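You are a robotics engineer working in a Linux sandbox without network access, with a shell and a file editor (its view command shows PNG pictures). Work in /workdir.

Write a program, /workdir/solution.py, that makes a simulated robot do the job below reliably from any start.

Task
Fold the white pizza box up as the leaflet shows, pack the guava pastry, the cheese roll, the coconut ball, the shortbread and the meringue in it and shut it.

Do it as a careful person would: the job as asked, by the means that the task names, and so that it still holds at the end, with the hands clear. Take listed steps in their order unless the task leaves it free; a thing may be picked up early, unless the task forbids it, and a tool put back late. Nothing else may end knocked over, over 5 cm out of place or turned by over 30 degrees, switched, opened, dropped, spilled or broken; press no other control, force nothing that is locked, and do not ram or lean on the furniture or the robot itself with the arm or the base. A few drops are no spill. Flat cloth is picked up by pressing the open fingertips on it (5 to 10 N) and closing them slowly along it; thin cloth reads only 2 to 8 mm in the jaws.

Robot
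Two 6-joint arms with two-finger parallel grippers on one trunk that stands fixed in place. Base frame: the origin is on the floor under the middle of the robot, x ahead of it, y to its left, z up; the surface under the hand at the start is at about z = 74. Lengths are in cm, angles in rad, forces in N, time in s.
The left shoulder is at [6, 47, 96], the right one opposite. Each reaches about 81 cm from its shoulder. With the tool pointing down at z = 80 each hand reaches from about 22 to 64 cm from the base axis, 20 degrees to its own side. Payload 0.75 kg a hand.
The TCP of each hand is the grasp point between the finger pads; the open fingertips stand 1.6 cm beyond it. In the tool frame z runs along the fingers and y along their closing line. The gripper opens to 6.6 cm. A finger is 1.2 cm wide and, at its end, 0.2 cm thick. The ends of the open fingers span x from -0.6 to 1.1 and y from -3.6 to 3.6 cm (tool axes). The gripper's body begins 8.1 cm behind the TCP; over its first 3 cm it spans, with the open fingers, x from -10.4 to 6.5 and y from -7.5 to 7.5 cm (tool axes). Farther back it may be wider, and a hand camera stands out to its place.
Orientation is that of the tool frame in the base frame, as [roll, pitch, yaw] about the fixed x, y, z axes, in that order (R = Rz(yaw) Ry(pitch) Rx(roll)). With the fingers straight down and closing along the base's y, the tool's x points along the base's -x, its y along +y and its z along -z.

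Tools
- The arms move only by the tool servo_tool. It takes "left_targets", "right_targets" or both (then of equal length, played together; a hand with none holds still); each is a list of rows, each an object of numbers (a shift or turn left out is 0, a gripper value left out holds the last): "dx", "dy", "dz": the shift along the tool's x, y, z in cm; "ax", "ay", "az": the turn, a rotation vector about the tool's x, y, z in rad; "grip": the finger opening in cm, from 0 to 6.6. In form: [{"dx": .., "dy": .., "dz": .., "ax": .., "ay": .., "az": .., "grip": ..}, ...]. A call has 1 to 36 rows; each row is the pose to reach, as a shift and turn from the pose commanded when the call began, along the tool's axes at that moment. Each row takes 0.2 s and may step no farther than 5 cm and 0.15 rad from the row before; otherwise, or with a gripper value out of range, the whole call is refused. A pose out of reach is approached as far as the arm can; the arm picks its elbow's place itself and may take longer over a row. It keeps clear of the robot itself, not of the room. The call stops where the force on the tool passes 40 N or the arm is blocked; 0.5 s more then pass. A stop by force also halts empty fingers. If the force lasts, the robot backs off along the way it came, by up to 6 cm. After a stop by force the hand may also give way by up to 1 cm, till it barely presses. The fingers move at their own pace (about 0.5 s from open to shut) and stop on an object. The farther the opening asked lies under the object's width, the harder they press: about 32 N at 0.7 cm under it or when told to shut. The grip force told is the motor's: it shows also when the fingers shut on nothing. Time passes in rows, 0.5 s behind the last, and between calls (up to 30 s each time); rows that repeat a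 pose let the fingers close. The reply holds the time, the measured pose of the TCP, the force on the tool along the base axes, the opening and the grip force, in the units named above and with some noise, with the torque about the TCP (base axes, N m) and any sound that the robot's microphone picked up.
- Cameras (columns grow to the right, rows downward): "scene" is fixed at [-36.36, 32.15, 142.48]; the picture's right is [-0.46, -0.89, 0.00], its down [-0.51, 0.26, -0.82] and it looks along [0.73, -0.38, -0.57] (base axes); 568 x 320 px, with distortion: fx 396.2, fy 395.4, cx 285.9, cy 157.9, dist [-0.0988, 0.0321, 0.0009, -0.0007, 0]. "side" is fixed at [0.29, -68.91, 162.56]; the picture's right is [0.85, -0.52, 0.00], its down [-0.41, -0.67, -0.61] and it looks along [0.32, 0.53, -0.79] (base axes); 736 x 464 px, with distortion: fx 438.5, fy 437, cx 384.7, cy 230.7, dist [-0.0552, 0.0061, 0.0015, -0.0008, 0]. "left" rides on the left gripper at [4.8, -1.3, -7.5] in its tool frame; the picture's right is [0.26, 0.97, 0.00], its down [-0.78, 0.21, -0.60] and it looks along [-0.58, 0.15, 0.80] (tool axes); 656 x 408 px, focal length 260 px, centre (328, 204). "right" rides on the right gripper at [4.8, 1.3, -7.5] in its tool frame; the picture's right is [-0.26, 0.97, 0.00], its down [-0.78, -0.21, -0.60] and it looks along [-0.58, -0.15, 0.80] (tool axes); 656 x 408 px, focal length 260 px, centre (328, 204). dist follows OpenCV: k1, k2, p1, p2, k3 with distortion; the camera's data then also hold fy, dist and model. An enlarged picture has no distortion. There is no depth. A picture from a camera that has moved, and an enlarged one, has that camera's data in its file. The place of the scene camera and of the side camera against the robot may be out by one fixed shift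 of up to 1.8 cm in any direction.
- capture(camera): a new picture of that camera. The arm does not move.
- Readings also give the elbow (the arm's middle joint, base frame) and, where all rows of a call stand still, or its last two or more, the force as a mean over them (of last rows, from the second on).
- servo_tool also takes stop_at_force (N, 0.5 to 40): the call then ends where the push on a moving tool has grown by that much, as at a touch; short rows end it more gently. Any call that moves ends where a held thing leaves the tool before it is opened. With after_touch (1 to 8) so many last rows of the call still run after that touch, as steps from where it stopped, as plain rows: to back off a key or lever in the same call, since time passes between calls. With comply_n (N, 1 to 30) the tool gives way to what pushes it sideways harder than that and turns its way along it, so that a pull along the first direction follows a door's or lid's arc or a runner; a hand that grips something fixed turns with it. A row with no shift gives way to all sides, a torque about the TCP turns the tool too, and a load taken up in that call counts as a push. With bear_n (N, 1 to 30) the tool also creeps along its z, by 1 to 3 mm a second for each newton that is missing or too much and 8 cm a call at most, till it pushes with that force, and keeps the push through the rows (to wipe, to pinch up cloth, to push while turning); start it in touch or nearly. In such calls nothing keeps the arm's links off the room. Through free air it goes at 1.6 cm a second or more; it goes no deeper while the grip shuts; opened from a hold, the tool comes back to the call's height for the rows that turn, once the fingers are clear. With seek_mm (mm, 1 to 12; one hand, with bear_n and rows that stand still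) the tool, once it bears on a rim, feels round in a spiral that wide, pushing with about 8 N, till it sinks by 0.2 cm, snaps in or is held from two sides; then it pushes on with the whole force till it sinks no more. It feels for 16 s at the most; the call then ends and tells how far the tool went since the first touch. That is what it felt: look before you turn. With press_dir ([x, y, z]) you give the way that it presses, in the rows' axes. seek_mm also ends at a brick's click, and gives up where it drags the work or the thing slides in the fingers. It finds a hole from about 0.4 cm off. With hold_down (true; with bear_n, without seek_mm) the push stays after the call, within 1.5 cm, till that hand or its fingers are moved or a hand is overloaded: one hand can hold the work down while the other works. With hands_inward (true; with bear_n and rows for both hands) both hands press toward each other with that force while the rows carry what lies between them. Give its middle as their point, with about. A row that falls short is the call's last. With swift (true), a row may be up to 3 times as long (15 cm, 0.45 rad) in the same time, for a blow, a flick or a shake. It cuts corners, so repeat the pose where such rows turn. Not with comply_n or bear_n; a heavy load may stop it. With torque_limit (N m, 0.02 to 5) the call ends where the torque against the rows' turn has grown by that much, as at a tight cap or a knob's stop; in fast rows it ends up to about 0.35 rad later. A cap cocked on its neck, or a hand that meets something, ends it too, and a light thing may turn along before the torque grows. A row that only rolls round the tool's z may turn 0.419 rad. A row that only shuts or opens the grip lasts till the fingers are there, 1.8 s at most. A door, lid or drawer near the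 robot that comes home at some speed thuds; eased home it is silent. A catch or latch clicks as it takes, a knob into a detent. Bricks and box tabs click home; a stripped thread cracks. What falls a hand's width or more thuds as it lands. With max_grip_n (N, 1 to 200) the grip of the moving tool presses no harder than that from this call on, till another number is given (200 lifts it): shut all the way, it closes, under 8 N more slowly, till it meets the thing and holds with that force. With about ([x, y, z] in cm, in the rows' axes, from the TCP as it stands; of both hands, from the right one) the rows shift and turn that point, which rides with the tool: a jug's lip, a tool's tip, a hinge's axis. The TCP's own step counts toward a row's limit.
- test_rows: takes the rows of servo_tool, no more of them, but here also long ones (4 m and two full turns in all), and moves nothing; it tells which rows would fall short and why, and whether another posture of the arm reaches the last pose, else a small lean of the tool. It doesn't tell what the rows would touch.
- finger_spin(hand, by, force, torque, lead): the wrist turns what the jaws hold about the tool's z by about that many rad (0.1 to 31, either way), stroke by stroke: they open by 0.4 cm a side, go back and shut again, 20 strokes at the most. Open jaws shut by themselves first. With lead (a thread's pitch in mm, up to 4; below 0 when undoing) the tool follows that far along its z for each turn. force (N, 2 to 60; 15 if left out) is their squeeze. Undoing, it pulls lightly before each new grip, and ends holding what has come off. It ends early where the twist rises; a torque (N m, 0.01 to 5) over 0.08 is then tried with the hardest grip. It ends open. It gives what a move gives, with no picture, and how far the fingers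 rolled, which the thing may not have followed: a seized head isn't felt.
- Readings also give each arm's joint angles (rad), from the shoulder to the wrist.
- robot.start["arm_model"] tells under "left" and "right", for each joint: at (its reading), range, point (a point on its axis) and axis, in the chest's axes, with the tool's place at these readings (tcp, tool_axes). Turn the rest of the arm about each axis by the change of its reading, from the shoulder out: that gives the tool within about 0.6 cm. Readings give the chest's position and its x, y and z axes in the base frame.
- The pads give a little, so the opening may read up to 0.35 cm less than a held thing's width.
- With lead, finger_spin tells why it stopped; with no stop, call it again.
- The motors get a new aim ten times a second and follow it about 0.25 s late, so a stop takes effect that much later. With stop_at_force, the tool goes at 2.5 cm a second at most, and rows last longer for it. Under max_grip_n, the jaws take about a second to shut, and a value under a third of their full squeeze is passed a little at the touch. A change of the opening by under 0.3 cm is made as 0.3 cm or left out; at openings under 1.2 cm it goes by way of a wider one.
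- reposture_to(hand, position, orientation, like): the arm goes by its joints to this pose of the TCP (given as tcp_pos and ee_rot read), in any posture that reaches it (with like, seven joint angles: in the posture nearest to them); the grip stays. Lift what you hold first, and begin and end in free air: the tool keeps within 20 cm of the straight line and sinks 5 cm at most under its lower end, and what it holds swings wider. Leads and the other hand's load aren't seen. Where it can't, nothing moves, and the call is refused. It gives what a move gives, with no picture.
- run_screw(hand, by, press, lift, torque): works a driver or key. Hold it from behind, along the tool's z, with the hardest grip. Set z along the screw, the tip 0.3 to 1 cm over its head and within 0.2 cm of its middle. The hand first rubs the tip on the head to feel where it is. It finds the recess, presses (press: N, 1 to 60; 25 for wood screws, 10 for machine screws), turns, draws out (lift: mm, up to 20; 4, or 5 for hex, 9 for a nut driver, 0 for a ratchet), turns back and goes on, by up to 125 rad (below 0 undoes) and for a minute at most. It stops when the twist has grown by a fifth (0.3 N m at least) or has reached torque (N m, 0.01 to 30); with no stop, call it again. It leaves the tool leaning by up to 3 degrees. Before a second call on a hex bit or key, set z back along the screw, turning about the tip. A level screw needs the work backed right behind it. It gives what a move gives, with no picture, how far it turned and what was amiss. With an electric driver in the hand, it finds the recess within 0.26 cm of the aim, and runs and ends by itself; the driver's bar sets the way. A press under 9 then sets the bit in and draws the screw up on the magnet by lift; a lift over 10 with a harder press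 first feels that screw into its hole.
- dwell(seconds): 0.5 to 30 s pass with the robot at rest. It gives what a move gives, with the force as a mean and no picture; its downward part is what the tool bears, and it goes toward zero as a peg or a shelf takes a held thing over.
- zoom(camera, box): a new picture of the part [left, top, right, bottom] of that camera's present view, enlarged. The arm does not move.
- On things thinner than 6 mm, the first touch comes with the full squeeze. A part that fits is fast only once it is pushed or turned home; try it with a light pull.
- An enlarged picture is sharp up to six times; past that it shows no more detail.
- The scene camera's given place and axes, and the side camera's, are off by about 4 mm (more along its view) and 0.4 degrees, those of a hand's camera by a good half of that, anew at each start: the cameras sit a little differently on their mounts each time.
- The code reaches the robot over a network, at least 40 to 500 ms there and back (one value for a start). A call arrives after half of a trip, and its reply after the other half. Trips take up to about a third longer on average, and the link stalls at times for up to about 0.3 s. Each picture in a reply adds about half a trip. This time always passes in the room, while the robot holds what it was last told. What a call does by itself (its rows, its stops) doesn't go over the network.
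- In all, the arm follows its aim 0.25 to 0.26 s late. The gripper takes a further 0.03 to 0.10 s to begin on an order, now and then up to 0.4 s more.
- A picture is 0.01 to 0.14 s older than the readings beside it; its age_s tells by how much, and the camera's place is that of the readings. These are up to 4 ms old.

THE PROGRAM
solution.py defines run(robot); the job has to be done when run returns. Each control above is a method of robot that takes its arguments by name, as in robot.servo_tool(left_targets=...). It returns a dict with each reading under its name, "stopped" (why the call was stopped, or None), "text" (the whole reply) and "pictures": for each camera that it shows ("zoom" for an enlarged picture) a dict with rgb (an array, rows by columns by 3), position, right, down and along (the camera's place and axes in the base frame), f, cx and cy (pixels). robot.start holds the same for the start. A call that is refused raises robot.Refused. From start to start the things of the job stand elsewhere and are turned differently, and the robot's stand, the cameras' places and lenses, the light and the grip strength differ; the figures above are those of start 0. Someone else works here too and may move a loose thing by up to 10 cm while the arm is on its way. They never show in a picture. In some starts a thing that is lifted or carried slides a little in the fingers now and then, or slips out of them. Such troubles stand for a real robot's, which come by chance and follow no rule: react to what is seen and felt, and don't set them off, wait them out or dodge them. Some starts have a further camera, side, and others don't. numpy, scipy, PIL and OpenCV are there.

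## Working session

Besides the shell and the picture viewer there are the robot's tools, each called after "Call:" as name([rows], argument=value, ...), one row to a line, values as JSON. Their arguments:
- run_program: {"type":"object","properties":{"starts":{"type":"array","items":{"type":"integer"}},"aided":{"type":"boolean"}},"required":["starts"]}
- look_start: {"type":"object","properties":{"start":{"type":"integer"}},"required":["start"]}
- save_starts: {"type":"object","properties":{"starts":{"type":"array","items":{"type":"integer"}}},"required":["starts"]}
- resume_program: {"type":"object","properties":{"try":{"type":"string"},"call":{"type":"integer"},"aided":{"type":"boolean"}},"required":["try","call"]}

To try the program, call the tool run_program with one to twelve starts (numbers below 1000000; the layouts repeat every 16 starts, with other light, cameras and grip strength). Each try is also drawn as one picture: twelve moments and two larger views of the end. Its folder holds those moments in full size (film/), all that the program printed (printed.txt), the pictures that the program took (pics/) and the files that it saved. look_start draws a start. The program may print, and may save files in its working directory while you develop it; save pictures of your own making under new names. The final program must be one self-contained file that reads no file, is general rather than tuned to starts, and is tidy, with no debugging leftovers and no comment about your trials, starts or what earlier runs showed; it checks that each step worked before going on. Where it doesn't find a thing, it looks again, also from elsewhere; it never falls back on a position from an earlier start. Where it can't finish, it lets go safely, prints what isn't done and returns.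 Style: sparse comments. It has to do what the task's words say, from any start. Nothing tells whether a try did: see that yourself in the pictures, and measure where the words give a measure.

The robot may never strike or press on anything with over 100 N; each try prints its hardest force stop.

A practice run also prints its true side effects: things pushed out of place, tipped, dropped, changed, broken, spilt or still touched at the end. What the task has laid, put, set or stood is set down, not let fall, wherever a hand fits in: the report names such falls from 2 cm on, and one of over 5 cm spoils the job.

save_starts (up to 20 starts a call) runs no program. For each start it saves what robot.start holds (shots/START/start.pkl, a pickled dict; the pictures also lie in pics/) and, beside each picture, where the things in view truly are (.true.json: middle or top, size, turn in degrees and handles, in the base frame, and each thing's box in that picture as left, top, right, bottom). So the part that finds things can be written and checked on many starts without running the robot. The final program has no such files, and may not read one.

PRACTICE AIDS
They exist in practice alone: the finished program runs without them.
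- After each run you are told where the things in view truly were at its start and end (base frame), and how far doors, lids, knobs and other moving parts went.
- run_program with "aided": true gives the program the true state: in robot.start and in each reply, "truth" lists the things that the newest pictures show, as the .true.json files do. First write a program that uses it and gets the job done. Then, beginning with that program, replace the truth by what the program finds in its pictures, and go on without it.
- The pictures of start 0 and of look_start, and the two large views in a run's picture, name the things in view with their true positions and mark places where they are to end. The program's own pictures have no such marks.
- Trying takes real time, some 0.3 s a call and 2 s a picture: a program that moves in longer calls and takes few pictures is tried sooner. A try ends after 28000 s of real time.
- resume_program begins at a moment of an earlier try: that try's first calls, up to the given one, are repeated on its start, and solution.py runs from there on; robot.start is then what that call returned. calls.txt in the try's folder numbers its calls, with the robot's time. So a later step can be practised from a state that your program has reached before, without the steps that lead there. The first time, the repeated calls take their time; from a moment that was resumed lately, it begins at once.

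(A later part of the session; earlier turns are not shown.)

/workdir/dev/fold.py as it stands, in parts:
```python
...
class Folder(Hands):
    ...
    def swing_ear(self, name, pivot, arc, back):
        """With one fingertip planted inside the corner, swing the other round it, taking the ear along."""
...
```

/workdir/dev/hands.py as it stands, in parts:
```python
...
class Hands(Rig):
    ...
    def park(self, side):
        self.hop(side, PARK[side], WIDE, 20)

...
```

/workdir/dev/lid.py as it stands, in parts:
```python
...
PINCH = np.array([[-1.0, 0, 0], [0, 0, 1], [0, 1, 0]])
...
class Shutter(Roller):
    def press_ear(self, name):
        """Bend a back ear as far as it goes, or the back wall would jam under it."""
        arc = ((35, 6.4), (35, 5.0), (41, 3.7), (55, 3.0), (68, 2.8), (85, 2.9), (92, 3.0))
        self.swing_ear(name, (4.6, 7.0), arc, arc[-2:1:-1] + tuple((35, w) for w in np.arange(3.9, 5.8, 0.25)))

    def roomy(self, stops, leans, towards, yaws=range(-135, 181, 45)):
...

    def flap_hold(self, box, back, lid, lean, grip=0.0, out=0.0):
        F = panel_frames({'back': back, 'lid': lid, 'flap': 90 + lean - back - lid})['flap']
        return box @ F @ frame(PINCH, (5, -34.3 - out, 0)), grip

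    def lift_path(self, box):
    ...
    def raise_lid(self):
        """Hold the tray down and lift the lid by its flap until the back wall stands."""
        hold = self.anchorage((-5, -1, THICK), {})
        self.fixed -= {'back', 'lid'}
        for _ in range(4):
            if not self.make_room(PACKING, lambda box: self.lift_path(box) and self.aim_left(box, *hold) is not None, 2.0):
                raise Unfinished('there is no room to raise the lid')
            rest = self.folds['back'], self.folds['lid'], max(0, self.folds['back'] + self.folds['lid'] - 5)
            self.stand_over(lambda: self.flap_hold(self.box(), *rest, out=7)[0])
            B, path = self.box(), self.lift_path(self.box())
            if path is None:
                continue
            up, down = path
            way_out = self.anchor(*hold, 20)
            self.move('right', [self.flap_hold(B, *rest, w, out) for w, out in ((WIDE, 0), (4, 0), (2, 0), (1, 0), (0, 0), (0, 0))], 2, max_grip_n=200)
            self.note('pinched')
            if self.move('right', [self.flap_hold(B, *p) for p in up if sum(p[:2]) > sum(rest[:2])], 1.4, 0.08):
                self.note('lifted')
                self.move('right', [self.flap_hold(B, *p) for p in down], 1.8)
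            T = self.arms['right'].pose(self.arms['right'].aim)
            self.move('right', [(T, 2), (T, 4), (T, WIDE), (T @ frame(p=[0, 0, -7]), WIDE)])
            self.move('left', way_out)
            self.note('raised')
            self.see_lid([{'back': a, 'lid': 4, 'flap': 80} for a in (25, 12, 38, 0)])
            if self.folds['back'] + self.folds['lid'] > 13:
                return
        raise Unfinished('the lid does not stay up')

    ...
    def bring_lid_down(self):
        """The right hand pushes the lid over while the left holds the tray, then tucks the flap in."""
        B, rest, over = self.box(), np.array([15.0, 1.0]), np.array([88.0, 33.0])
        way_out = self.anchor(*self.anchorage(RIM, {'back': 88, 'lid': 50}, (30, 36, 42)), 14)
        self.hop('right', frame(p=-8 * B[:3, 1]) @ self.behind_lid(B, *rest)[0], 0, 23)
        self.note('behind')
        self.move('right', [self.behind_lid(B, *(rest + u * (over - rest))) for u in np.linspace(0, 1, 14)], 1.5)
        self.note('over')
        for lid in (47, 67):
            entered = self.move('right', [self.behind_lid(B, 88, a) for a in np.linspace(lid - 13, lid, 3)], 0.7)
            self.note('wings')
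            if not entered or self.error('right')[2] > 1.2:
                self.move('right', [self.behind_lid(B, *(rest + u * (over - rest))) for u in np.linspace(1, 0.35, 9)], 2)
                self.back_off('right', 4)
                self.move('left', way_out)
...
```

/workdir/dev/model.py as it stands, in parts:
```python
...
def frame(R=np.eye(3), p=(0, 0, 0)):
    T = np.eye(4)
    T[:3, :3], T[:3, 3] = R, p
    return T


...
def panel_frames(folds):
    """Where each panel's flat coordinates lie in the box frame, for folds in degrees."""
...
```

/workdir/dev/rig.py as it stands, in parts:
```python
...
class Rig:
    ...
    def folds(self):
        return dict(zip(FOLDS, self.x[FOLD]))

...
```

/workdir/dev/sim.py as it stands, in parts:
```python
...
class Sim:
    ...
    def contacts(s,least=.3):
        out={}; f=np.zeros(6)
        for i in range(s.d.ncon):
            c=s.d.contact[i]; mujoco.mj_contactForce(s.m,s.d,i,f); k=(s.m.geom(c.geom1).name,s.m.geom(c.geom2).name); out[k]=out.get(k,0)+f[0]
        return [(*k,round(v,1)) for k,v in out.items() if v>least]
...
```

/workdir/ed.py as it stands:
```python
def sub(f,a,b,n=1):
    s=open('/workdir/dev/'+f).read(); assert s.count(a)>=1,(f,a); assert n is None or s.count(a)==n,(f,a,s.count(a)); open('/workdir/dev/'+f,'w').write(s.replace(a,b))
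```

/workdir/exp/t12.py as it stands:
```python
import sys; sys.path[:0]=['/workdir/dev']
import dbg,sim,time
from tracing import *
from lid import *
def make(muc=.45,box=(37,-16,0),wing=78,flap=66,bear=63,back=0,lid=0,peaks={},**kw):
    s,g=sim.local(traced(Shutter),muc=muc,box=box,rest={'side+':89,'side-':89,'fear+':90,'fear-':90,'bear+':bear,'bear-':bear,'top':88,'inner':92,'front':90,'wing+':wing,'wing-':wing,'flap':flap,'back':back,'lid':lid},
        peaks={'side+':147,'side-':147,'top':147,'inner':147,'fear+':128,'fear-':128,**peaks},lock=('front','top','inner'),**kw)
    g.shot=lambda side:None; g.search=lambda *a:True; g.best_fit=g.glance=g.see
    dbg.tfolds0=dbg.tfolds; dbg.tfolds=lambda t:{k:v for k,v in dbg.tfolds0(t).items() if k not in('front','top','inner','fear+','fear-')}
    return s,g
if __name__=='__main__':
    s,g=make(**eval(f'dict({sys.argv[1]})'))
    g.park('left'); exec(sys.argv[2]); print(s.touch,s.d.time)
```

```bash
cd /tmp; grep -A42 "DONE creasing" t16.out | sed -E 's/ (front|top|inner|side.|fear.)=[0-9]+//g' | cut -c1-220
```

```text
DONE creasing the wings and the flap #276 t811 r (-4.4 -6.8 7.3) (-8.2 -12.2 7.9) e(0.0 0.0 0.0) F(-3 -0 -7) w6.60/0 box(44.5 -25.2 4.6 0.0 0.0) flap=66 bear+=79 bear-=76 wing+=94 wing-=92
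carried box #280 t823 r (7.8 -3.0 7.8) (14.4 -3.0 7.8) e(-0.0 0.0 0.0) F(-3 -4 -5) w6.60/0 box(31.9 -9.6 0.1 0.0 0.0) flap=66 bear+=79 bear-=76 wing+=94 wing-=92
anchor (-90, 12, 90) #283 t832 l (-5.0 -0.9 0.4) (-5.0 -0.9 0.4) e(0.0 0.1 -0.1) F(3 -6 23) w0.00/0 box(31.9 -9.6 0.1 0.0 0.0) flap=66 bear+=79 bear-=76 wing+=94 wing-=92
pinched   #284 t835 r (5.0 -32.8 1.6) (5.0 -33.1 1.6) e(0.0 -0.1 0.0) F(3 -0 8) w0.27/12 box(31.9 -9.6 0.1 0.0 0.0) flap=85 bear+=79 bear-=76 wing+=94 wing-=92
lifted    #285 t841 r (5.0 -8.2 23.7) (5.0 -8.4 23.9) e(-0.0 -0.0 -0.5) F(-15 -22 -10) w0.27/12 box(31.9 -9.6 0.2 0.0 0.0) back=65 lid=32 flap=40 bear+=88 bear-=88 wing+=94 wing-=92
raised    #288 t849 r (5.0 -21.7 14.9) (5.0 -26.5 19.5) e(0.0 0.0 0.0) F(-1 -3 -6) w6.60/0 box(31.9 -9.6 0.2 0.0 0.0) back=12 lid=21 flap=67 bear+=79 bear-=78 wing+=94 wing-=92
DONE raising the lid #290 t855 r (-2.0 -2.7 27.0) (-2.0 -9.3 27.0) e(0.0 -0.0 -0.0) F(9 10 6) w6.60/0 box(31.9 -9.6 0.2 0.0 0.0) back=12 lid=21 flap=67 bear+=79 bear-=78 wing+=94 wing-=92
DONE packing the pastries #290 t855 r (-2.0 -2.7 27.0) (-2.0 -9.3 27.0) e(0.0 -0.0 -0.0) F(9 10 6) w6.60/0 box(31.9 -9.6 0.2 0.0 0.0) back=12 lid=21 flap=67 bear+=79 bear-=78 wing+=94 wing-=92
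anchor (-90, 30, 90) #293 t860 l (-0.5 9.2 5.3) (-0.5 9.2 5.3) e(-0.0 0.1 -0.0) F(1 -1 19) w-0.00/0 box(31.9 -9.6 0.2 0.0 0.0) back=12 lid=21 flap=67 bear+=79 bear-=78 wing+=94 wing-=92
behind    #294 t865 r (0.0 -35.8 4.9) (0.0 -35.8 4.9) e(0.0 -0.0 -0.0) F(-6 4 9) w-0.00/0 box(31.9 -9.6 0.2 0.0 0.0) back=12 lid=21 flap=67 bear+=79 bear-=78 wing+=94 wing-=92
over      #295 t872 r (0.4 -3.0 17.3) (0.4 -3.1 17.3) e(0.4 -0.2 0.3) F(-8 -10 5) w0.01/0 box(31.9 -9.8 0.7 0.6 3.0) back=58 lid=66 flap=67 bear+=145 bear-=147 wing+=92 wing-=92
wings     #296 t874 r (0.2 -0.1 15.3) (0.2 -0.1 15.3) e(0.2 0.0 0.2) F(-7 -9 4) w-0.01/0 box(32.2 -10.4 1.8 2.1 12.0) back=66 lid=73 flap=67 bear+=149 bear-=149 wing+=115 wing-=115
wings     #297 t876 r (-0.0 3.0 11.4) (-0.0 3.0 11.4) e(-0.0 0.3 0.3) F(-6 -8 4) w-0.01/0 box(32.0 -10.5 2.3 5.7 36.0) back=68 lid=102 flap=69 bear+=173 bear-=174 wing+=101 wing-=100
tucked    #298 t880 l (-0.5 8.0 9.6) (-0.5 8.0 9.6) e(0.0 -0.0 0.0) F(-7 11 2) w0.00/0 box(32.0 -12.4 2.3 0.0 0.0) back=58 lid=98 flap=69 bear+=170 bear-=171 wing+=100 wing-=100
lowered   #299 t884 r (0.0 4.2 7.2) (0.0 4.2 7.2) e(0.0 0.2 0.2) F(-6 -7 6) w-0.01/0 box(32.1 -12.5 2.3 0.0 0.0) back=58 lid=111 flap=69 bear+=174 bear-=174 wing+=99 wing-=99
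pressed   #301 t888 r (-0.5 3.7 4.8) (-0.5 3.7 4.8) e(-0.5 -0.4 -0.9) F(3 3 6) w-0.01/0 box(31.7 -13.2 2.8 0.0 0.0) back=58 lid=119 flap=69 bear+=176 bear-=176 wing+=97 wing-=97
shut      #303 t892 r (-0.0 -1.0 25.4) (-0.0 -6.7 22.1) e(-0.0 0.0 -0.0) F(-1 0 -7) w6.60/0 box(31.8 -13.1 2.5 0.0 0.0) back=19 lid=49 flap=70 bear+=86 bear-=86 wing+=93 wing-=92
seen      #305 t897 r (-5.5 7.1 27.0) (-5.8 0.5 27.0) e(0.0 0.0 -0.0) F(-7 -13 -6) w6.60/0 box(31.8 -13.1 2.5 0.0 0.0) back=19 lid=49 flap=70 bear+=86 bear-=86 wing+=93 wing-=92
anchor (-90, 30, 90) #307 t901 l (-0.5 9.2 5.3) (-0.5 9.2 5.3) e(-0.0 0.1 -0.0) F(0 -0 19) w0.00/0 box(31.8 -13.1 2.5 0.0 0.0) back=19 lid=49 flap=70 bear+=86 bear-=86 wing+=93 wing-=92
behind    #308 t906 r (0.0 -35.8 4.9) (0.0 -35.8 4.9) e(0.0 -0.0 0.0) F(-6 5 8) w-0.00/0 box(31.8 -13.1 2.5 0.0 0.0) back=19 lid=49 flap=70 bear+=86 bear-=86 wing+=93 wing-=92
over      #309 t913 r (0.3 -3.1 17.1) (0.3 -3.1 17.1) e(0.3 -0.2 0.1) F(-8 -8 4) w-0.00/0 box(31.8 -13.1 2.5 0.1 0.0) back=52 lid=75 flap=70 bear+=148 bear-=148 wing+=99 wing-=99
wings     #310 t915 r (0.2 -0.3 15.0) (0.2 -0.3 15.0) e(0.2 -0.1 0.0) F(-8 -8 3) w-0.00/0 box(31.8 -13.1 2.5 0.1 0.0) back=55 lid=84 flap=70 bear+=155 bear-=155 wing+=109 wing-=109
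wings     #311 t917 r (0.1 2.6 11.2) (0.1 2.6 11.2) e(0.1 -0.1 0.1) F(-7 -9 4) w0.00/0 box(31.8 -13.1 2.5 0.1 0.0) back=57 lid=98 flap=70 bear+=166 bear-=166 wing+=107 wing-=106
tucked    #312 t921 l (-0.5 8.0 9.6) (-0.5 8.0 9.6) e(0.0 -0.0 0.0) F(-7 14 0) w0.00/0 box(31.7 -13.1 2.5 0.0 0.0) back=57 lid=98 flap=70 bear+=166 bear-=166 wing+=106 wing-=106
lowered   #313 t925 r (0.1 4.0 7.1) (0.1 4.1 7.1) e(0.1 0.1 0.2) F(-6 -7 6) w-0.01/0 box(31.7 -13.1 2.5 0.0 0.0) back=59 lid=112 flap=70 bear+=174 bear-=174 wing+=99 wing-=99
pressed   #315 t929 r (-0.4 3.7 4.9) (-0.4 3.7 4.9) e(-0.4 -0.4 -0.8) F(3 2 6) w-0.01/0 box(31.7 -13.1 2.5 0.0 0.0) back=60 lid=119 flap=70 bear+=176 bear-=176 wing+=97 wing-=97
shut      #317 t933 r (-0.0 -1.0 25.4) (0.0 -6.7 22.1) e(-0.0 0.0 -0.0) F(-1 1 -7) w6.60/0 box(31.6 -13.8 2.8 0.0 0.0) back=21 lid=51 flap=70 bear+=85 bear-=86 wing+=93 wing-=93
seen      #319 t938 r (-5.8 4.0 27.0) (-5.8 -2.6 27.0) e(0.0 0.0 -0.0) F(-7 -11 -6) w6.60/0 box(31.6 -13.8 2.8 0.0 0.0) back=20 lid=50 flap=70 bear+=85 bear-=86 wing+=93 wing-=93
anchor (-90, 30, 90) #321 t942 l (-0.5 9.2 5.3) (-0.5 9.2 5.3) e(-0.0 0.1 -0.0) F(0 -0 19) w-0.00/0 box(31.6 -13.8 2.8 0.0 0.0) back=20 lid=50 flap=70 bear+=85 bear-=86 wing+=93 wing-=93
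behind    #322 t947 r (-0.0 -35.8 4.9) (-0.0 -35.8 4.9) e(-0.0 -0.0 -0.0) F(-6 5 8) w-0.00/0 box(31.6 -13.8 2.8 0.0 0.0) back=20 lid=50 flap=70 bear+=85 bear-=86 wing+=93 wing-=93
over      #323 t954 r (0.3 -3.1 17.1) (0.3 -3.1 17.1) e(0.3 -0.2 0.1) F(-8 -7 4) w-0.00/0 box(31.6 -13.8 2.8 0.1 0.0) back=51 lid=75 flap=70 bear+=148 bear-=148 wing+=99 wing-=99
wings     #324 t956 r (0.2 -0.3 15.1) (0.2 -0.3 15.1) e(0.2 -0.1 0.0) F(-8 -8 3) w-0.00/0 box(31.6 -13.8 2.8 0.1 0.0) back=55 lid=84 flap=70 bear+=155 bear-=155 wing+=109 wing-=109
wings     #325 t958 r (0.1 2.6 11.2) (0.1 2.6 11.2) e(0.1 -0.1 0.1) F(-7 -9 4) w0.00/0 box(31.6 -13.8 2.8 0.1 0.0) back=57 lid=98 flap=70 bear+=166 bear-=166 wing+=106 wing-=106
tucked    #326 t962 l (-0.5 8.0 9.6) (-0.5 8.0 9.6) e(0.0 -0.0 0.0) F(-7 14 0) w0.00/0 box(31.6 -13.8 2.9 0.0 0.0) back=57 lid=98 flap=70 bear+=166 bear-=166 wing+=106 wing-=106
lowered   #327 t966 r (0.1 4.0 7.1) (0.1 4.1 7.1) e(0.1 0.1 0.2) F(-6 -7 7) w-0.01/0 box(31.6 -13.8 2.9 0.0 0.0) back=59 lid=112 flap=70 bear+=174 bear-=174 wing+=99 wing-=99
pressed   #329 t969 r (-0.4 3.7 4.9) (-0.4 3.7 4.9) e(-0.4 -0.4 -0.8) F(3 2 7) w-0.01/0 box(31.6 -13.8 2.9 0.0 0.0) back=60 lid=119 flap=70 bear+=176 bear-=176 wing+=97 wing-=97
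shut      #331 t974 r (-0.0 -1.0 25.4) (-0.0 -6.7 22.1) e(-0.0 0.0 -0.0) F(-1 1 -7) w6.60/0 box(31.4 -14.5 3.2 0.0 0.0) back=21 lid=51 flap=70 bear+=85 bear-=86 wing+=93 wing-=93
seen      #333 t978 r (-5.8 4.0 27.0) (-5.8 -2.6 27.0) e(-0.0 0.0 -0.0) F(-7 -11 -6) w6.60/0 box(31.4 -14.5 3.2 0.0 0.0) back=20 lid=50 flap=70 bear+=85 bear-=86 wing+=93 wing-=93
anchor (-90, 30, 90) #335 t983 l (-0.5 9.2 5.3) (-0.5 9.2 5.3) e(-0.0 0.1 -0.0) F(0 0 19) w-0.00/0 box(31.4 -14.5 3.2 0.0 0.0) back=20 lid=50 flap=70 bear+=85 bear-=86 wing+=93 wing-=93
behind    #336 t988 r (-0.0 -35.8 4.9) (-0.0 -35.8 4.9) e(-0.0 -0.0 -0.0) F(-6 5 8) w-0.00/0 box(31.4 -14.5 3.2 0.0 0.0) back=20 lid=50 flap=70 bear+=85 bear-=86 wing+=93 wing-=93
over      #337 t995 r (0.3 -3.1 17.2) (0.3 -3.1 17.2) e(0.3 -0.2 0.1) F(-8 -7 4) w-0.00/0 box(31.4 -14.5 3.2 0.1 0.0) back=51 lid=75 flap=70 bear+=148 bear-=148 wing+=99 wing-=99
wings     #338 t997 r (0.2 -0.3 15.1) (0.2 -0.3 15.1) e(0.2 -0.1 0.0) F(-8 -8 3) w-0.00/0 box(31.4 -14.5 3.2 0.1 0.0) back=54 lid=84 flap=70 bear+=155 bear-=155 wing+=109 wing-=109
wings     #339 t999 r (0.1 2.6 11.2) (0.1 2.6 11.2) e(0.1 -0.0 0.1) F(-7 -8 4) w0.00/0 box(31.4 -14.5 3.2 0.1 0.0) back=57 lid=98 flap=70 bear+=166 bear-=166 wing+=106 wing-=106
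```

```bash
cd /workdir; grep -h "^lifted" runs/051_start*/log.txt | cut -c1-220; python3 - <<'E'
from ed import sub
sub('lid.py',"np.array([15.0, 1.0]), np.array([88.0, 33.0])","np.array([-15.0, 42.0]), np.array([88.0, 33.0])")
sub('lid.py',"for u in np.linspace(0, 1, 14)], 1.5)","for u in np.linspace(0, 1, 16)], 1.5)")
E
cd /tmp; time python3 /workdir/exp/t12.py "box=(32,-10,0),wing=92,flap=66,bear=78" "g.raise_lid(); g.shut_lid()" 2>&1 | sed -E 's/ (front|top|inner|side.|fear.)=[0-9]+//g' | cut -c1-220 | head -30
```

```text
lifted    #549 t1526 r (5.1 -8.1 23.5) (5.1 -8.2 23.7) e(0.1 -0.0 -0.5) F(-6 -12 -3) w0.18/33 box(31.9 -10.4 0.0 0.0 0.0) flap=42 side-=89 bear-=88 fear-=90 back=66 inner=90 front=89 top=90 wing+=82
lifted    #397 t1157 r (4.9 -7.8 23.8) (4.9 -7.9 23.9) e(-0.1 0.2 -0.2) F(-11 -12 -6) w0.18/33 box(32.3 -11.3 1.0 0.0 0.0) flap=49 side-=89 bear-=88 back=75 inner=90 fear-=90 front=89 top=90 wing+=83 lid=20
lifted    #511 t1424 r (5.0 -8.1 23.7) (5.0 -8.3 23.8) e(-0.0 0.0 -0.5) F(-9 -11 -4) w0.20/24 box(31.3 -9.5 5.0 0.0 0.0) flap=38 side-=89 bear-=88 back=67 fear-=90 inner=97 front=89 top=82 lid=30
lifted    #379 t951 r (5.2 -8.2 23.6) (5.2 -8.3 23.7) e(0.2 -0.1 -0.5) F(-8 -10 -3) w0.20/29 box(31.1 -14.2 0.0 0.0 0.0) flap=42 side-=89 bear-=87 inner=98 fear-=90 front=90 top=81 back=64 wing+=83
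anchor (-90, 12, 90) #4 t11 l (-5.0 -0.9 0.4) (-5.0 -0.9 0.4) e(0.0 0.1 -0.1) F(5 -11 22) w0.00/0 box(32.0 -10.0 -0.0 0.0 0.0) flap=66 bear+=78 bear-=78 wing+=92 wing-=92
pinched   #5 t13 r (5.0 -32.8 1.7) (5.0 -33.1 1.7) e(0.0 -0.1 0.0) F(3 -0 7) w0.28/13 box(32.0 -10.0 -0.0 0.0 0.0) flap=85 bear+=78 bear-=78 wing+=92 wing-=92
lifted    #6 t20 r (5.4 -8.5 23.2) (5.4 -8.7 23.4) e(0.4 -0.3 -0.9) F(-4 -11 -11) w0.27/13 box(32.5 -9.5 2.9 0.2 1.0) back=49 lid=48 flap=42 bear+=86 bear-=86 wing+=92 wing-=92
raised    #9 t28 r (5.1 -21.6 15.1) (5.0 -26.4 19.6) e(0.0 0.1 0.2) F(-1 -3 -6) w6.60/0 box(32.1 -9.9 0.3 0.0 0.0) back=10 lid=24 flap=65 bear+=77 bear-=77 wing+=92 wing-=92
anchor (-90, 30, 90) #14 t39 l (-0.5 9.2 5.3) (-0.5 9.2 5.3) e(-0.0 0.1 -0.0) F(2 -2 19) w-0.00/0 box(32.1 -9.9 0.3 0.0 0.0) back=10 lid=24 flap=65 bear+=77 bear-=77 wing+=92 wing-=92
behind    #15 t44 r (-0.0 -34.9 4.9) (-0.0 -34.9 4.9) e(-0.0 -0.0 -0.0) F(-6 4 9) w-0.00/0 box(32.1 -9.9 0.3 0.0 0.0) back=10 lid=24 flap=65 bear+=77 bear-=77 wing+=92 wing-=92
over      #17 t52 r (0.3 -3.1 17.1) (0.3 -3.1 17.1) e(0.3 -0.2 0.1) F(-8 -9 4) w-0.00/0 box(32.0 -10.0 0.5 0.1 1.0) back=52 lid=75 flap=65 bear+=145 bear-=145 wing+=100 wing-=100
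wings     #18 t54 r (0.3 -0.3 15.1) (0.3 -0.3 15.1) e(0.3 -0.1 0.0) F(-7 -9 3) w-0.00/0 box(32.0 -10.0 0.6 0.1 0.0) back=58 lid=80 flap=65 bear+=152 bear-=152 wing+=111 wing-=111
wings     #19 t56 r (0.2 2.7 11.2) (0.2 2.7 11.2) e(0.2 -0.0 0.1) F(-6 -9 4) w-0.00/0 box(32.0 -9.9 0.6 0.1 0.0) back=63 lid=93 flap=65 bear+=164 bear-=164 wing+=108 wing-=108
tucked    #20 t60 l (-0.4 8.0 9.7) (-0.4 8.0 9.7) e(0.1 -0.1 0.1) F(-7 12 1) w0.00/0 box(32.0 -9.9 0.6 0.0 0.0) back=63 lid=93 flap=64 bear+=164 bear-=164 wing+=108 wing-=108
lowered   #21 t64 r (0.2 4.0 7.0) (0.2 4.0 7.0) e(0.2 0.0 0.1) F(-6 -8 6) w-0.00/0 box(32.0 -9.9 0.6 0.0 0.0) back=63 lid=108 flap=65 bear+=173 bear-=173 wing+=101 wing-=101
pressed   #23 t68 r (-0.3 3.5 4.7) (-0.3 3.5 4.7) e(-0.3 -0.6 -1.0) F(3 2 6) w-0.01/0 box(32.0 -10.0 0.6 0.0 0.0) back=61 lid=119 flap=65 bear+=176 bear-=176 wing+=95 wing-=94
shut      #25 t72 r (-0.0 -1.1 25.3) (-0.0 -6.8 22.1) e(-0.0 -0.0 -0.0) F(-1 0 -7) w6.60/0 box(31.8 -10.7 0.9 0.0 0.0) back=19 lid=52 flap=66 bear+=83 bear-=83 wing+=91 wing-=91
seen      #27 t77 r (-5.7 4.1 26.9) (-5.8 -2.5 27.0) e(0.0 -0.1 -0.0) F(-7 -13 -6) w6.60/0 box(31.8 -10.7 0.9 0.0 0.0) back=18 lid=49 flap=66 bear+=83 bear-=83 wing+=91 wing-=91
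anchor (-90, 30, 90) #29 t82 l (-0.5 9.2 5.3) (-0.5 9.2 5.3) e(-0.0 0.1 -0.0) F(2 -2 19) w-0.00/0 box(31.8 -10.7 0.8 0.0 0.0) back=18 lid=49 flap=66 bear+=83 bear-=83 wing+=91 wing-=91
behind    #30 t86 r (0.0 -34.9 5.0) (0.0 -34.9 5.0) e(0.0 -0.0 -0.0) F(-6 4 9) w-0.00/0 box(31.8 -10.7 0.9 0.0 0.0) back=18 lid=49 flap=66 bear+=83 bear-=83 wing+=91 wing-=91
over      #32 t95 r (0.3 -3.1 17.1) (0.3 -3.1 17.1) e(0.3 -0.2 0.0) F(-8 -9 3) w-0.00/0 box(31.8 -10.7 0.9 0.1 0.0) back=51 lid=75 flap=66 bear+=151 bear-=151 wing+=97 wing-=97
wings     #33 t97 r (0.2 -0.3 15.0) (0.2 -0.3 15.0) e(0.2 -0.1 0.0) F(-7 -9 3) w-0.00/0 box(31.8 -10.7 0.8 0.1 0.0) back=54 lid=85 flap=66 bear+=158 bear-=158 wing+=105 wing-=105
wings     #34 t99 r (0.2 2.6 11.1) (0.2 2.6 11.1) e(0.2 -0.1 0.0) F(-6 -9 4) w0.00/0 box(31.8 -10.7 0.8 0.1 0.0) back=56 lid=100 flap=66 bear+=168 bear-=168 wing+=103 wing-=103
tucked    #35 t103 l (-0.4 7.9 9.7) (-0.4 7.9 9.7) e(0.1 -0.1 0.1) F(-7 12 1) w0.00/0 box(31.8 -10.7 0.9 0.0 0.0) back=56 lid=100 flap=66 bear+=168 bear-=168 wing+=103 wing-=103
lowered   #36 t107 r (0.2 4.0 7.1) (0.2 4.0 7.1) e(0.2 0.0 0.1) F(-6 -8 6) w-0.01/0 box(31.8 -10.7 0.9 0.0 0.0) back=57 lid=114 flap=66 bear+=174 bear-=174 wing+=100 wing-=100
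pressed   #38 t110 r (-0.3 3.7 4.9) (-0.3 3.7 4.9) e(-0.3 -0.5 -0.8) F(3 2 7) w-0.02/0 box(31.8 -10.7 0.9 0.0 0.0) back=57 lid=121 flap=65 bear+=176 bear-=176 wing+=95 wing-=95
shut      #40 t114 r (-0.0 -1.0 25.4) (-0.0 -6.7 22.1) e(-0.0 -0.0 0.0) F(-1 0 -7) w6.60/0 box(31.6 -11.4 1.2 0.0 0.0) back=19 lid=53 flap=66 bear+=83 bear-=83 wing+=91 wing-=90
seen      #42 t119 r (-5.8 4.0 27.0) (-5.8 -2.6 27.0) e(0.0 -0.0 -0.0) F(-7 -13 -6) w6.60/0 box(31.6 -11.4 1.2 0.0 0.0) back=18 lid=51 flap=66 bear+=83 bear-=83 wing+=91 wing-=90
anchor (-90, 30, 90) #44 t124 l (-0.5 9.2 5.3) (-0.5 9.2 5.3) e(-0.0 0.1 -0.0) F(2 -2 19) w-0.00/0 box(31.6 -11.4 1.2 0.0 0.0) back=18 lid=51 flap=66 bear+=83 bear-=83 wing+=91 wing-=90
behind    #45 t129 r (0.0 -34.9 5.0) (0.0 -34.9 5.0) e(0.0 -0.0 -0.0) F(-6 4 9) w-0.00/0 box(31.6 -11.4 1.2 0.0 0.0) back=18 lid=51 flap=66 bear+=83 bear-=83 wing+=91 wing-=90
over      #47 t137 r (0.2 -3.1 17.1) (0.2 -3.1 17.1) e(0.2 -0.2 0.0) F(-8 -8 3) w-0.00/0 box(31.6 -11.4 1.2 0.1 0.0) back=51 lid=76 flap=66 bear+=151 bear-=151 wing+=98 wing-=98
wings     #48 t139 r (0.1 -0.3 15.0) (0.1 -0.3 15.0) e(0.1 -0.1 0.0) F(-7 -9 3) w-0.00/0 box(31.6 -11.4 1.2 0.1 0.0) back=53 lid=85 flap=66 bear+=158 bear-=158 wing+=106 wing-=106
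wings     #49 t141 r (0.2 2.6 11.2) (0.2 2.6 11.2) e(0.2 -0.1 0.1) F(-6 -9 4) w0.00/0 box(31.6 -11.4 1.2 0.1 0.0) back=55 lid=101 flap=66 bear+=168 bear-=168 wing+=103 wing-=103
tucked    #50 t145 l (-0.4 8.0 9.7) (-0.4 8.0 9.7) e(0.1 -0.1 0.1) F(-7 13 1) w0.00/0 box(31.6 -11.4 1.2 0.0 0.0) back=55 lid=101 flap=66 bear+=168 bear-=168 wing+=103 wing-=103
real	0m37.872s
user	0m36.755s
sys	0m0.168s
```

```bash
cd /tmp; cat > /tmp/t.py <<'E'
import sys; sys.path[:0]=['/workdir/dev','/workdir/exp']
from t12 import *
s,g=make(box=(32,-10,0),wing=92,flap=66,bear=78)
g.park('left')
def hook(s):
    f=s.folds()
    if f['back']>3 and int(s.d.time*10)%5==0 and f['back']+f['lid']>hook.last+6:
        hook.last=f['back']+f['lid']; print({k:round(f[k]) for k in('back','lid','flap','bear+','side+')},[c for c in s.contacts() if 'table' not in c[:2]])
hook.last=0
s.hook=hook
g.raise_lid()
E
python3 /tmp/t.py | cut -c1-400 | sed 's/np.float64//g' | head -30
```

```text
anchor (-90, 12, 90) #4 t11 l (-5.0 -0.9 0.4) (-5.0 -0.9 0.4) e(0.0 0.1 -0.1) F(5 -11 22) w0.00/0 box(32.0 -10.0 -0.0 0.0 0.0) flap=66 side+=89 side-=89 bear+=78 bear-=78 wing+=92 wing-=92
pinched   #5 t13 r (5.0 -32.8 1.7) (5.0 -33.1 1.7) e(0.0 -0.1 0.0) F(3 -0 7) w0.28/13 box(32.0 -10.0 -0.0 0.0 0.0) flap=85 side+=89 side-=89 bear+=78 bear-=78 wing+=92 wing-=92
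{'back': 8, 'lid': 8, 'flap': 77, 'bear+': 78, 'side+': 89} [('base', 'leftf1', (10.9)), ('base', 'leftf-1', (12.3)), ('top', 'fear+', (0.7)), ('top', 'fear-', (0.7)), ('flap', 'rightf1', (11.1)), ('flap', 'rightf-1', (12.1))]
{'back': 12, 'lid': 12, 'flap': 72, 'bear+': 78, 'side+': 89} [('base', 'leftf1', (11.0)), ('base', 'leftf-1', (12.4)), ('top', 'fear+', (0.7)), ('top', 'fear-', (0.7)), ('flap', 'rightf1', (13.3)), ('flap', 'rightf-1', (14.1))]
{'back': 16, 'lid': 17, 'flap': 68, 'bear+': 78, 'side+': 89} [('base', 'leftf1', (11.0)), ('base', 'leftf-1', (12.5)), ('top', 'fear+', (2.4)), ('top', 'fear-', (2.4)), ('back', 'bear+', (2.2)), ('back', 'bear-', (2.2)), ('flap', 'rightf1', (13.3)), ('flap', 'rightf-1', (13.0))]
{'back': 16, 'lid': 26, 'flap': 60, 'bear+': 78, 'side+': 89} [('base', 'leftf1', (11.0)), ('base', 'leftf-1', (12.4)), ('top', 'fear+', (6.0)), ('top', 'fear-', (6.1)), ('back', 'bear+', (4.1)), ('back', 'bear-', (4.1)), ('flap', 'rightf1', (14.0)), ('flap', 'rightf-1', (12.5))]
{'back': 17, 'lid': 35, 'flap': 56, 'bear+': 78, 'side+': 89} [('base', 'leftf1', (11.7)), ('base', 'leftf-1', (13.2)), ('top', 'fear+', (11.0)), ('top', 'fear-', (11.0)), ('back', 'bear+', (8.0)), ('back', 'bear-', (8.0)), ('flap', 'rightf1', (14.9)), ('flap', 'rightf-1', (12.1))]
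{'back': 17, 'lid': 44, 'flap': 51, 'bear+': 78, 'side+': 89} [('base', 'leftf1', (10.3)), ('base', 'leftf-1', (12.1)), ('top', 'fear+', (19.5)), ('top', 'fear-', (19.5)), ('back', 'bear+', (13.7)), ('back', 'bear-', (13.7)), ('flap', 'rightf1', (16.2)), ('flap', 'rightf-1', (10.7))]
{'back': 19, 'lid': 51, 'flap': 47, 'bear+': 78, 'side+': 88} [('base', 'leftf1', (12.1)), ('base', 'leftf-1', (14.1)), ('top', 'fear+', (30.6)), ('top', 'fear-', (30.6)), ('back', 'bear+', (21.9)), ('back', 'bear-', (21.9)), ('flap', 'rightf1', (16.7)), ('flap', 'rightf-1', (9.3))]
{'back': 20, 'lid': 58, 'flap': 43, 'bear+': 79, 'side+': 88} [('base', 'leftf1', (13.0)), ('base', 'leftf-1', (14.7)), ('top', 'fear+', (37.3)), ('top', 'fear-', (37.3)), ('back', 'bear+', (24.9)), ('back', 'bear-', (24.9)), ('flap', 'rightf1', (16.6)), ('flap', 'rightf-1', (9.4))]
{'back': 21, 'lid': 65, 'flap': 37, 'bear+': 79, 'side+': 88} [('base', 'leftf1', (14.1)), ('base', 'leftf-1', (15.4)), ('top', 'fear+', (43.4)), ('top', 'fear-', (43.4)), ('back', 'bear+', (28.8)), ('back', 'bear-', (28.8)), ('flap', 'rightf1', (16.5)), ('flap', 'rightf-1', (10.0))]
{'back': 22, 'lid': 70, 'flap': 32, 'bear+': 80, 'side+': 88} [('base', 'leftf1', (18.7)), ('base', 'leftf-1', (14.9)), ('top', 'fear+', (53.8)), ('top', 'fear-', (53.9)), ('back', 'bear+', (35.6)), ('back', 'bear-', (35.6)), ('flap', 'rightf1', (16.2)), ('flap', 'rightf-1', (9.6))]
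lifted    #6 t20 r (5.4 -8.5 23.2) (5.4 -8.7 23.4) e(0.4 -0.3 -0.9) F(-4 -11 -11) w0.27/13 box(32.5 -9.5 2.9 0.2 1.0) back=49 lid=48 flap=42 side+=89 side-=89 bear+=86 bear-=86 wing+=92 wing-=92
raised    #9 t28 r (5.1 -21.6 15.1) (5.0 -26.4 19.6) e(0.0 0.1 0.2) F(-1 -3 -6) w6.60/0 box(32.1 -9.9 0.3 0.0 0.0) back=10 lid=24 flap=65 side+=89 side-=89 bear+=77 bear-=77 wing+=92 wing-=92
```

```bash
cd /workdir; for s in 35 36 41 46; do echo == $s; grep -B9 "^DONE creasing" runs/051_start$s/log.txt | grep -oE "^(ear|   ok)[^(]*|bear.=[0-9!]+" | tr '\n' ' '; echo; grep -E "^(pinched|lifted|raised +#[0-9]+ .*back)" runs/051_start$s/log.txt | grep -oE "^[a-z]+|(bear.|back|lid|side.)=[0-9!]+" | tr '\n' ' '; echo; done
```

```text
== 35
bear-=62 bear+=64 bear-=62 bear+=64    ok r #527 n95 s0.98 u0 at bear+=65 bear-=61    ok r #529 n123 s0.98 u1 at bear+=65 bear-=61 ear       #530 t1469 r  bear+=155 bear-=62    ok r #532 n106 s0.98 u2 at bear+=82 bear-=61    ok r #534 n227 s0.92 u2 at bear-=59!62 ear       #535 t1484 r  bear-=151 bear+=83    ok r #537 n224 s0.92 u1 at bear-=77!80 bear-=80 bear+=83 
pinched side-=89 bear-=80 lifted side-=89 bear-=88 back=66 
== 36
bear+=66 bear-=64    ok r #375 n88 s0.88 u2 at    ok r #377 n145 s1.00 u1 at bear+=67 ear       #378 t1098 r  bear+=151 bear-=64    ok r #380 n135 s0.95 u1 at bear+=72!82    ok r #382 n256 s0.94 u1 at bear+=72!82 ear       #383 t1113 r  bear-=151 bear+=81    ok r #385 n256 s0.95 u1 at bear+=72!81 bear-=79 bear-=81 bear+=81 
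pinched side-=89 bear-=81 lifted side-=89 bear-=88 back=75 lid=20 
== 41
bear-=62 bear+=64 bear+=64 bear-=62    ok r #489 n89 s0.80 u0 at    ok r #491 n109 s0.84 u1 at bear+=65 ear       #492 t1365 r  bear+=149 bear-=62    ok r #494 n106 s0.85 u2 at bear+=81    ok r #496 n218 s0.82 u5 at bear-=59!62 ear       #497 t1381 r  bear-=152 bear+=81    ok r #499 n207 s0.87 u5 at bear-=81 bear-=81 bear+=81 
pinched side-=89 bear-=81 lifted side-=89 bear-=88 back=67 lid=30 
== 46
bear+=65 bear-=61 bear+=65 bear-=61    ok r #357 n98 s0.96 u0 at    ok r #359 n128 s0.97 u1 at bear-=61 ear       #360 t897 r  bear+=151 bear-=61    ok r #362 n102 s0.98 u0 at bear+=84 bear-=61    ok r #364 n242 s0.89 u3 at bear+=79!82 bear-=61 ear       #365 t911 r  bear-=150 bear+=82    ok r #367 n244 s0.87 u2 at bear-=79 bear-=80 bear+=82 
pinched side-=89 bear-=79 lifted side-=89 bear-=87 back=64 
```

```bash
cd /tmp; cat > /tmp/t.py <<'E'
import sys; sys.path[:0]=['/workdir/dev','/workdir/exp']
from t12 import *
import io
for tail in eval(sys.argv[1]):
    s,g=make(box=(42,-26,0),wing=92,flap=66,bear=62,mu=.9)
    dbg.LOG=io.StringIO()
    g.park('left')
    pk={'a':0,'f':0,'side':99}
    def hook(s):
        f=s.folds(); pk['a']=max(pk['a'],f['bear+']); pk['side']=min(pk['side'],f['side+']); pk['f']=max([pk['f']]+[c[2] for c in s.contacts() if 'right' in c[0]+c[1] and 'base' not in c[:2]])
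    s.hook=hook
    arc=((35, 6.4), (35, 5.0), (41, 3.7), (55, 3.0), (68, 2.8), (85, 2.9))+tail
    g.swing_ear('bear+',(4.6,7.0),arc,arc[-2:1:-1] + tuple((35, w) for w in np.arange(3.9, 5.8, 0.25)))
    print(tail,{k:round(float(v),1) for k,v in pk.items()},round(s.folds()['bear+'],1),g.x[BOX].round(2),s.touch)
E
python3 /tmp/t.py "[((92,3.0),),((100,3.4),(108,3.9)),((100,3.4),(110,4.0),(114,4.4)),((92,3.1),(95,3.6)),((105,3.2),(118,4.0),(122,4.7))]"
```

```text
((92, 3.0),) {'a': 151.8, 'f': 7.5, 'side': 88.7} 76.3 [ 42.03 -25.99  -0.  ] {}Traceback (most recent call last):
  File "/tmp/t.py", line 13, in <module>
    g.swing_ear('bear+',(4.6,7.0),arc,arc[-2:1:-1] + tuple((35, w) for w in np.arange(3.9, 5.8, 0.25)))
    ~~~~~~~~~~~^^^^^^^^^^^^^^^^^^^^^^^^^^^^^^^^^^^^^^^^^^^^^^^^^^^^^^^^^^^^^^^^^^^^^^^^^^^^^^^^^^^^^^^^
  File "/workdir/dev/fold.py", line 223, in swing_ear
    self.note('ear')
    ~~~~~~~~~^^^^^^^
  File "/workdir/dev/tracing.py", line 5, in note
    def note(s,tag,side='right'): dbg._state(s,tag,side); s.keep()
                                  ~~~~~~~~~~^^^^^^^^^^^^
  File "/workdir/dev/dbg.py", line 112, in _state
    'box'+f([*b[0][:2],np.degrees(b[0][2]),b[1]-74.1,b[2]]) if b else '',' '.join(f'{k}={v:.0f}' for k,v in tfolds(tr).items() if abs(v)>2),*extra)
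                                                                                                            ~~~~~~^^^^
  File "/workdir/exp/t12.py", line 9, in <lambda>
    dbg.tfolds0=dbg.tfolds; dbg.tfolds=lambda t:{k:v for k,v in dbg.tfolds0(t).items() if k not in('front','top','inner','fear+','fear-')}
                                                                ~~~~~~~~~~~^^^
  File "/workdir/exp/t12.py", line 9, in <lambda>
    dbg.tfolds0=dbg.tfolds; dbg.tfolds=lambda t:{k:v for k,v in dbg.tfolds0(t).items() if k not in('front','top','inner','fear+','fear-')}
                                                                ~~~~~~~~~~~^^^
  File "/workdir/exp/t12.py", line 9, in <lambda>
    dbg.tfolds0=dbg.tfolds; dbg.tfolds=lambda t:{k:v for k,v in dbg.tfolds0(t).items() if k not in('front','top','inner','fear+','fear-')}
                                                                ~~~~~~~~~~~^^^
  [Previous line repeated 993 more times]
RecursionError: maximum recursion depth exceeded
```

```bash
cd /tmp; sed -i "s/    dbg.tfolds0=dbg.tfolds; /    dbg.tfolds0=getattr(dbg,'tfolds0',dbg.tfolds); /" /workdir/exp/t12.py
python3 /tmp/t.py "[((100,3.4),(108,3.9)),((100,3.4),(110,4.0),(114,4.4)),((92,3.1),(95,3.6)),((105,3.2),(118,4.0),(122,4.7))]"
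```

```text
((100, 3.4), (108, 3.9)) {'a': 158.8, 'f': 6.7, 'side': 88.7} 80.2 [ 42.06 -25.98   0.  ] {}
((100, 3.4), (110, 4.0), (114, 4.4)) {'a': 167.4, 'f': 6.7, 'side': 88.7} 85.8 [ 42.1  -25.96  -0.  ] {}
((92, 3.1), (95, 3.6)) {'a': 158.0, 'f': 6.7, 'side': 88.7} 80.0 [ 42.06 -25.99  -0.  ] {}
((105, 3.2), (118, 4.0), (122, 4.7)) {'a': 170.1, 'f': 6.7, 'side': 88.7} 88.6 [ 42.21 -25.92   0.  ] {}
```

```bash
cd /workdir; python3 - <<'E'
from ed import sub
sub('lid.py',"""        arc = ((35, 6.4), (35, 5.0), (41, 3.7), (55, 3.0), (68, 2.8), (85, 2.9), (92, 3.0))
        self.swing_ear(name, (4.6, 7.0), arc, arc[-2:1:-1] + tuple((35, w) for w in np.arange(3.9, 5.8, 0.25)))
""","""        arc = ((35, 6.4), (35, 5.0), (41, 3.7), (55, 3.0), (68, 2.8), (85, 2.9), (104, 3.3), (115, 4.0), (119, 4.55))
        for _ in range(2):
            if self.folds[name] < 82:
                self.swing_ear(name, (4.6, 7.0), arc, arc[-2:1:-1] + tuple((35, w) for w in np.arange(3.9, 5.8, 0.25)))
""")
sub('lid.py',"""    def flap_hold(self, box, back, lid, lean, grip=0.0, out=0.0):
        F = panel_frames({'back': back, 'lid': lid, 'flap': 90 + lean - back - lid})['flap']
        return box @ F @ frame(PINCH, (5, -34.3 - out, 0)), grip
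""","""    def flap_hold(self, box, back, lid, lean, grip=0.0, out=0.0, pull=0.0):
        F = panel_frames({'back': back, 'lid': lid, 'flap': 90 + lean - back - lid})
        return box @ F['flap'] @ frame(PINCH, (5, -34.3 - out, 0)), grip, np.r_[-pull * (box @ F['lid'])[:3, 1], 0, 0, 0]
""")
sub('lid.py',"[self.flap_hold(B, *p) for p in up if","[self.flap_hold(B, *p, pull=4) for p in up if")
E
cd /tmp; for b in 84 90; do python3 /workdir/exp/t12.py "box=(32,-10,0),wing=92,flap=66,bear=$b,mu=.9" "g.raise_lid(); g.shut_lid()" 2>&1 | sed -E 's/ (front|top|inner|side.|fear.)=[0-9]+//g' | cut -c1-220 | head -16; done
```

```text
anchor (-90, 12, 90) #4 t11 l (-5.0 -0.9 0.4) (-5.0 -0.9 0.4) e(0.0 0.1 -0.1) F(5 -11 22) w0.00/0 box(32.0 -10.0 -0.0 0.0 0.0) flap=66 bear+=84 bear-=84 wing+=92 wing-=92
pinched   #5 t13 r (5.0 -32.8 1.7) (5.0 -33.1 1.7) e(0.0 -0.1 0.0) F(3 -0 8) w0.28/13 box(32.0 -10.0 -0.0 0.0 0.0) flap=85 bear+=84 bear-=84 wing+=92 wing-=92
lifted    #6 t20 r (5.0 -8.1 24.2) (5.0 -8.4 24.4) e(0.0 -0.0 0.1) F(-14 -21 -10) w0.28/13 box(32.0 -10.0 -0.0 0.0 0.0) back=82 lid=11 flap=43 bear+=89 bear-=89 wing+=92 wing-=92
raised    #9 t28 r (5.1 -21.6 15.1) (5.0 -26.4 19.6) e(0.0 0.1 0.2) F(-1 -3 -6) w6.60/0 box(32.0 -10.0 -0.0 0.0 0.0) back=23 lid=-2 flap=64 bear+=84 bear-=84 wing+=92 wing-=92
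anchor (-90, 30, 90) #14 t39 l (-0.5 9.2 5.3) (-0.5 9.2 5.3) e(-0.0 0.1 -0.0) F(2 -2 19) w-0.00/0 box(32.0 -10.0 -0.0 0.0 0.0) back=23 lid=-2 flap=64 bear+=84 bear-=84 wing+=92 wing-=92
behind    #15 t44 r (0.1 -34.9 4.9) (0.1 -34.9 4.9) e(0.1 -0.1 -0.0) F(-6 4 9) w-0.00/0 box(32.0 -10.0 -0.0 0.0 0.0) back=23 lid=-2 flap=64 bear+=84 bear-=84 wing+=92 wing-=92
over      #17 t52 r (0.1 -3.0 17.0) (0.1 -3.0 17.0) e(0.1 -0.1 -0.0) F(-8 -8 3) w-0.01/0 box(32.0 -10.0 0.0 0.1 1.0) back=91 lid=28 flap=64 bear+=90 bear-=90 wing+=92 wing-=92
wings     #18 t54 r (0.2 -0.3 15.0) (0.2 -0.3 15.0) e(0.2 -0.1 -0.0) F(-7 -9 3) w-0.00/0 box(32.0 -10.0 0.1 0.1 0.0) back=91 lid=43 flap=64 bear+=90 bear-=90 wing+=91 wing-=91
wings     #19 t56 r (0.2 2.3 11.7) (0.2 2.3 11.7) e(0.2 -0.4 0.6) F(-15 -23 14) w0.06/3 box(32.0 -10.0 0.1 0.0 0.0) back=91 lid=60 flap=63 bear+=90 bear-=90 wing+=91 wing-=91
tucked    #20 t60 l (0.8 9.9 8.3) (0.8 9.9 8.3) e(1.3 1.8 -1.3) F(-9 25 -2) w0.01/0 box(33.3 -10.2 -0.3 0.0 0.0) back=84 lid=69 flap=35 bear+=89 bear-=89 wing+=91 wing-=91
lowered   #21 t64 r (1.2 3.3 7.3) (1.2 3.3 7.3) e(1.2 -0.7 0.3) F(-5 -14 10) w0.02/1 box(33.3 -11.3 1.3 0.0 0.0) back=86 lid=85 flap=-13 bear+=89 bear-=89 wing+=91 wing-=91
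pressed   #23 t68 r (0.3 4.1 5.9) (0.3 4.2 5.9) e(0.3 0.0 0.2) F(4 3 13) w-0.06/0 box(32.6 -10.9 3.1 0.0 0.0) back=90 lid=87 flap=35 bear+=89 bear-=89 wing+=91 wing-=91
shut      #25 t72 r (0.0 -1.1 25.3) (0.0 -6.8 22.0) e(0.0 -0.1 -0.1) F(-1 0 -7) w6.60/0 box(32.4 -8.6 1.9 0.0 0.0) back=52 lid=51 flap=56 bear+=87 bear-=87 wing+=91 wing-=91
seen      #27 t77 r (-6.3 2.1 27.0) (-6.5 -4.5 27.0) e(0.0 -0.0 -0.0) F(-7 -13 -6) w6.60/0 box(32.4 -8.6 1.9 0.0 0.0) back=28 lid=32 flap=56 bear+=83 bear-=83 wing+=91 wing-=91
anchor (-90, 30, 90) #29 t82 l (-0.5 9.2 5.3) (-0.5 9.2 5.3) e(-0.0 0.1 -0.0) F(2 -2 19) w-0.00/0 box(32.4 -8.6 1.9 0.0 0.0) back=28 lid=32 flap=56 bear+=83 bear-=83 wing+=91 wing-=91
behind    #30 t86 r (0.0 -34.9 5.0) (0.0 -34.9 5.0) e(0.0 -0.0 -0.0) F(-6 4 9) w-0.00/0 box(32.4 -8.6 1.9 0.0 0.0) back=28 lid=32 flap=56 bear+=83 bear-=83 wing+=91 wing-=91
anchor (-90, 12, 90) #4 t11 l (-5.0 -0.9 0.4) (-5.0 -0.9 0.4) e(0.0 0.1 -0.1) F(5 -11 22) w0.00/0 box(32.0 -10.0 -0.0 0.0 0.0) flap=66 bear+=90 bear-=90 wing+=92 wing-=92
pinched   #5 t13 r (5.0 -32.8 1.7) (5.0 -33.1 1.7) e(0.0 -0.1 0.0) F(3 -0 8) w0.28/13 box(32.0 -10.0 -0.0 0.0 0.0) flap=85 bear+=90 bear-=90 wing+=92 wing-=92
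lifted    #6 t20 r (5.0 -8.1 24.2) (5.0 -8.4 24.4) e(0.0 -0.0 0.1) F(-14 -21 -10) w0.28/13 box(32.0 -10.0 -0.0 0.0 0.0) back=82 lid=11 flap=43 bear+=90 bear-=90 wing+=92 wing-=92
raised    #9 t28 r (5.1 -21.6 15.1) (5.0 -26.4 19.6) e(0.0 0.1 0.2) F(-1 -3 -6) w6.60/0 box(32.0 -10.0 -0.0 0.0 0.0) back=23 lid=-2 flap=64 bear+=90 bear-=90 wing+=92 wing-=92
anchor (-90, 30, 90) #14 t39 l (-0.5 9.2 5.3) (-0.5 9.2 5.3) e(-0.0 0.1 -0.0) F(2 -2 19) w-0.00/0 box(32.0 -10.0 -0.0 0.0 0.0) back=23 lid=-2 flap=64 bear+=90 bear-=90 wing+=92 wing-=92
behind    #15 t44 r (0.1 -34.9 4.9) (0.1 -34.9 4.9) e(0.1 -0.1 -0.0) F(-6 4 9) w-0.00/0 box(32.0 -10.0 -0.0 0.0 0.0) back=23 lid=-2 flap=64 bear+=90 bear-=90 wing+=92 wing-=92
over      #17 t52 r (0.1 -3.0 17.0) (0.1 -3.0 17.0) e(0.1 -0.1 -0.0) F(-8 -8 3) w-0.00/0 box(32.0 -10.0 0.0 0.1 1.0) back=91 lid=28 flap=64 bear+=90 bear-=90 wing+=92 wing-=92
wings     #18 t54 r (0.2 -0.3 15.0) (0.2 -0.3 15.0) e(0.2 -0.1 -0.0) F(-7 -9 3) w-0.00/0 box(32.0 -10.0 0.1 0.1 0.0) back=91 lid=43 flap=64 bear+=90 bear-=90 wing+=91 wing-=91
wings     #19 t56 r (0.2 2.3 11.7) (0.2 2.3 11.7) e(0.2 -0.4 0.6) F(-15 -23 14) w0.06/3 box(32.0 -10.0 0.1 0.0 0.0) back=91 lid=60 flap=63 bear+=90 bear-=90 wing+=91 wing-=91
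tucked    #20 t60 l (0.8 9.9 8.3) (0.8 9.9 8.3) e(1.3 1.8 -1.3) F(-9 25 -2) w0.01/0 box(33.3 -10.2 -0.3 0.0 0.0) back=84 lid=69 flap=35 bear+=89 bear-=89 wing+=91 wing-=91
lowered   #21 t64 r (1.2 3.3 7.3) (1.2 3.3 7.3) e(1.2 -0.7 0.3) F(-5 -14 10) w0.02/1 box(33.3 -11.3 1.3 0.0 0.0) back=86 lid=85 flap=-13 bear+=89 bear-=89 wing+=91 wing-=91
pressed   #23 t68 r (0.3 4.1 5.9) (0.3 4.2 5.9) e(0.3 0.0 0.2) F(4 3 13) w-0.06/0 box(32.6 -10.8 3.2 0.0 0.0) back=90 lid=87 flap=35 bear+=90 bear-=90 wing+=91 wing-=91
shut      #25 t72 r (0.0 -1.1 25.3) (0.0 -6.8 22.0) e(0.0 -0.1 -0.1) F(-1 0 -7) w6.60/0 box(32.3 -8.6 2.0 0.0 0.0) back=52 lid=51 flap=56 bear+=88 bear-=88 wing+=91 wing-=91
seen      #27 t77 r (-6.2 2.1 27.0) (-6.5 -4.5 27.0) e(0.0 -0.0 -0.0) F(-7 -13 -6) w6.60/0 box(32.3 -8.6 2.0 0.0 0.0) back=28 lid=32 flap=56 bear+=88 bear-=88 wing+=91 wing-=91
anchor (-90, 30, 90) #29 t82 l (-0.5 9.2 5.3) (-0.5 9.2 5.3) e(-0.0 0.1 -0.0) F(2 -2 19) w-0.00/0 box(32.3 -8.6 2.0 0.0 0.0) back=29 lid=32 flap=56 bear+=88 bear-=88 wing+=91 wing-=91
behind    #30 t86 r (0.0 -34.9 5.0) (0.0 -34.9 5.0) e(0.0 -0.0 -0.0) F(-6 4 9) w-0.00/0 box(32.3 -8.6 2.0 0.0 0.0) back=29 lid=32 flap=56 bear+=88 bear-=88 wing+=91 wing-=91
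```

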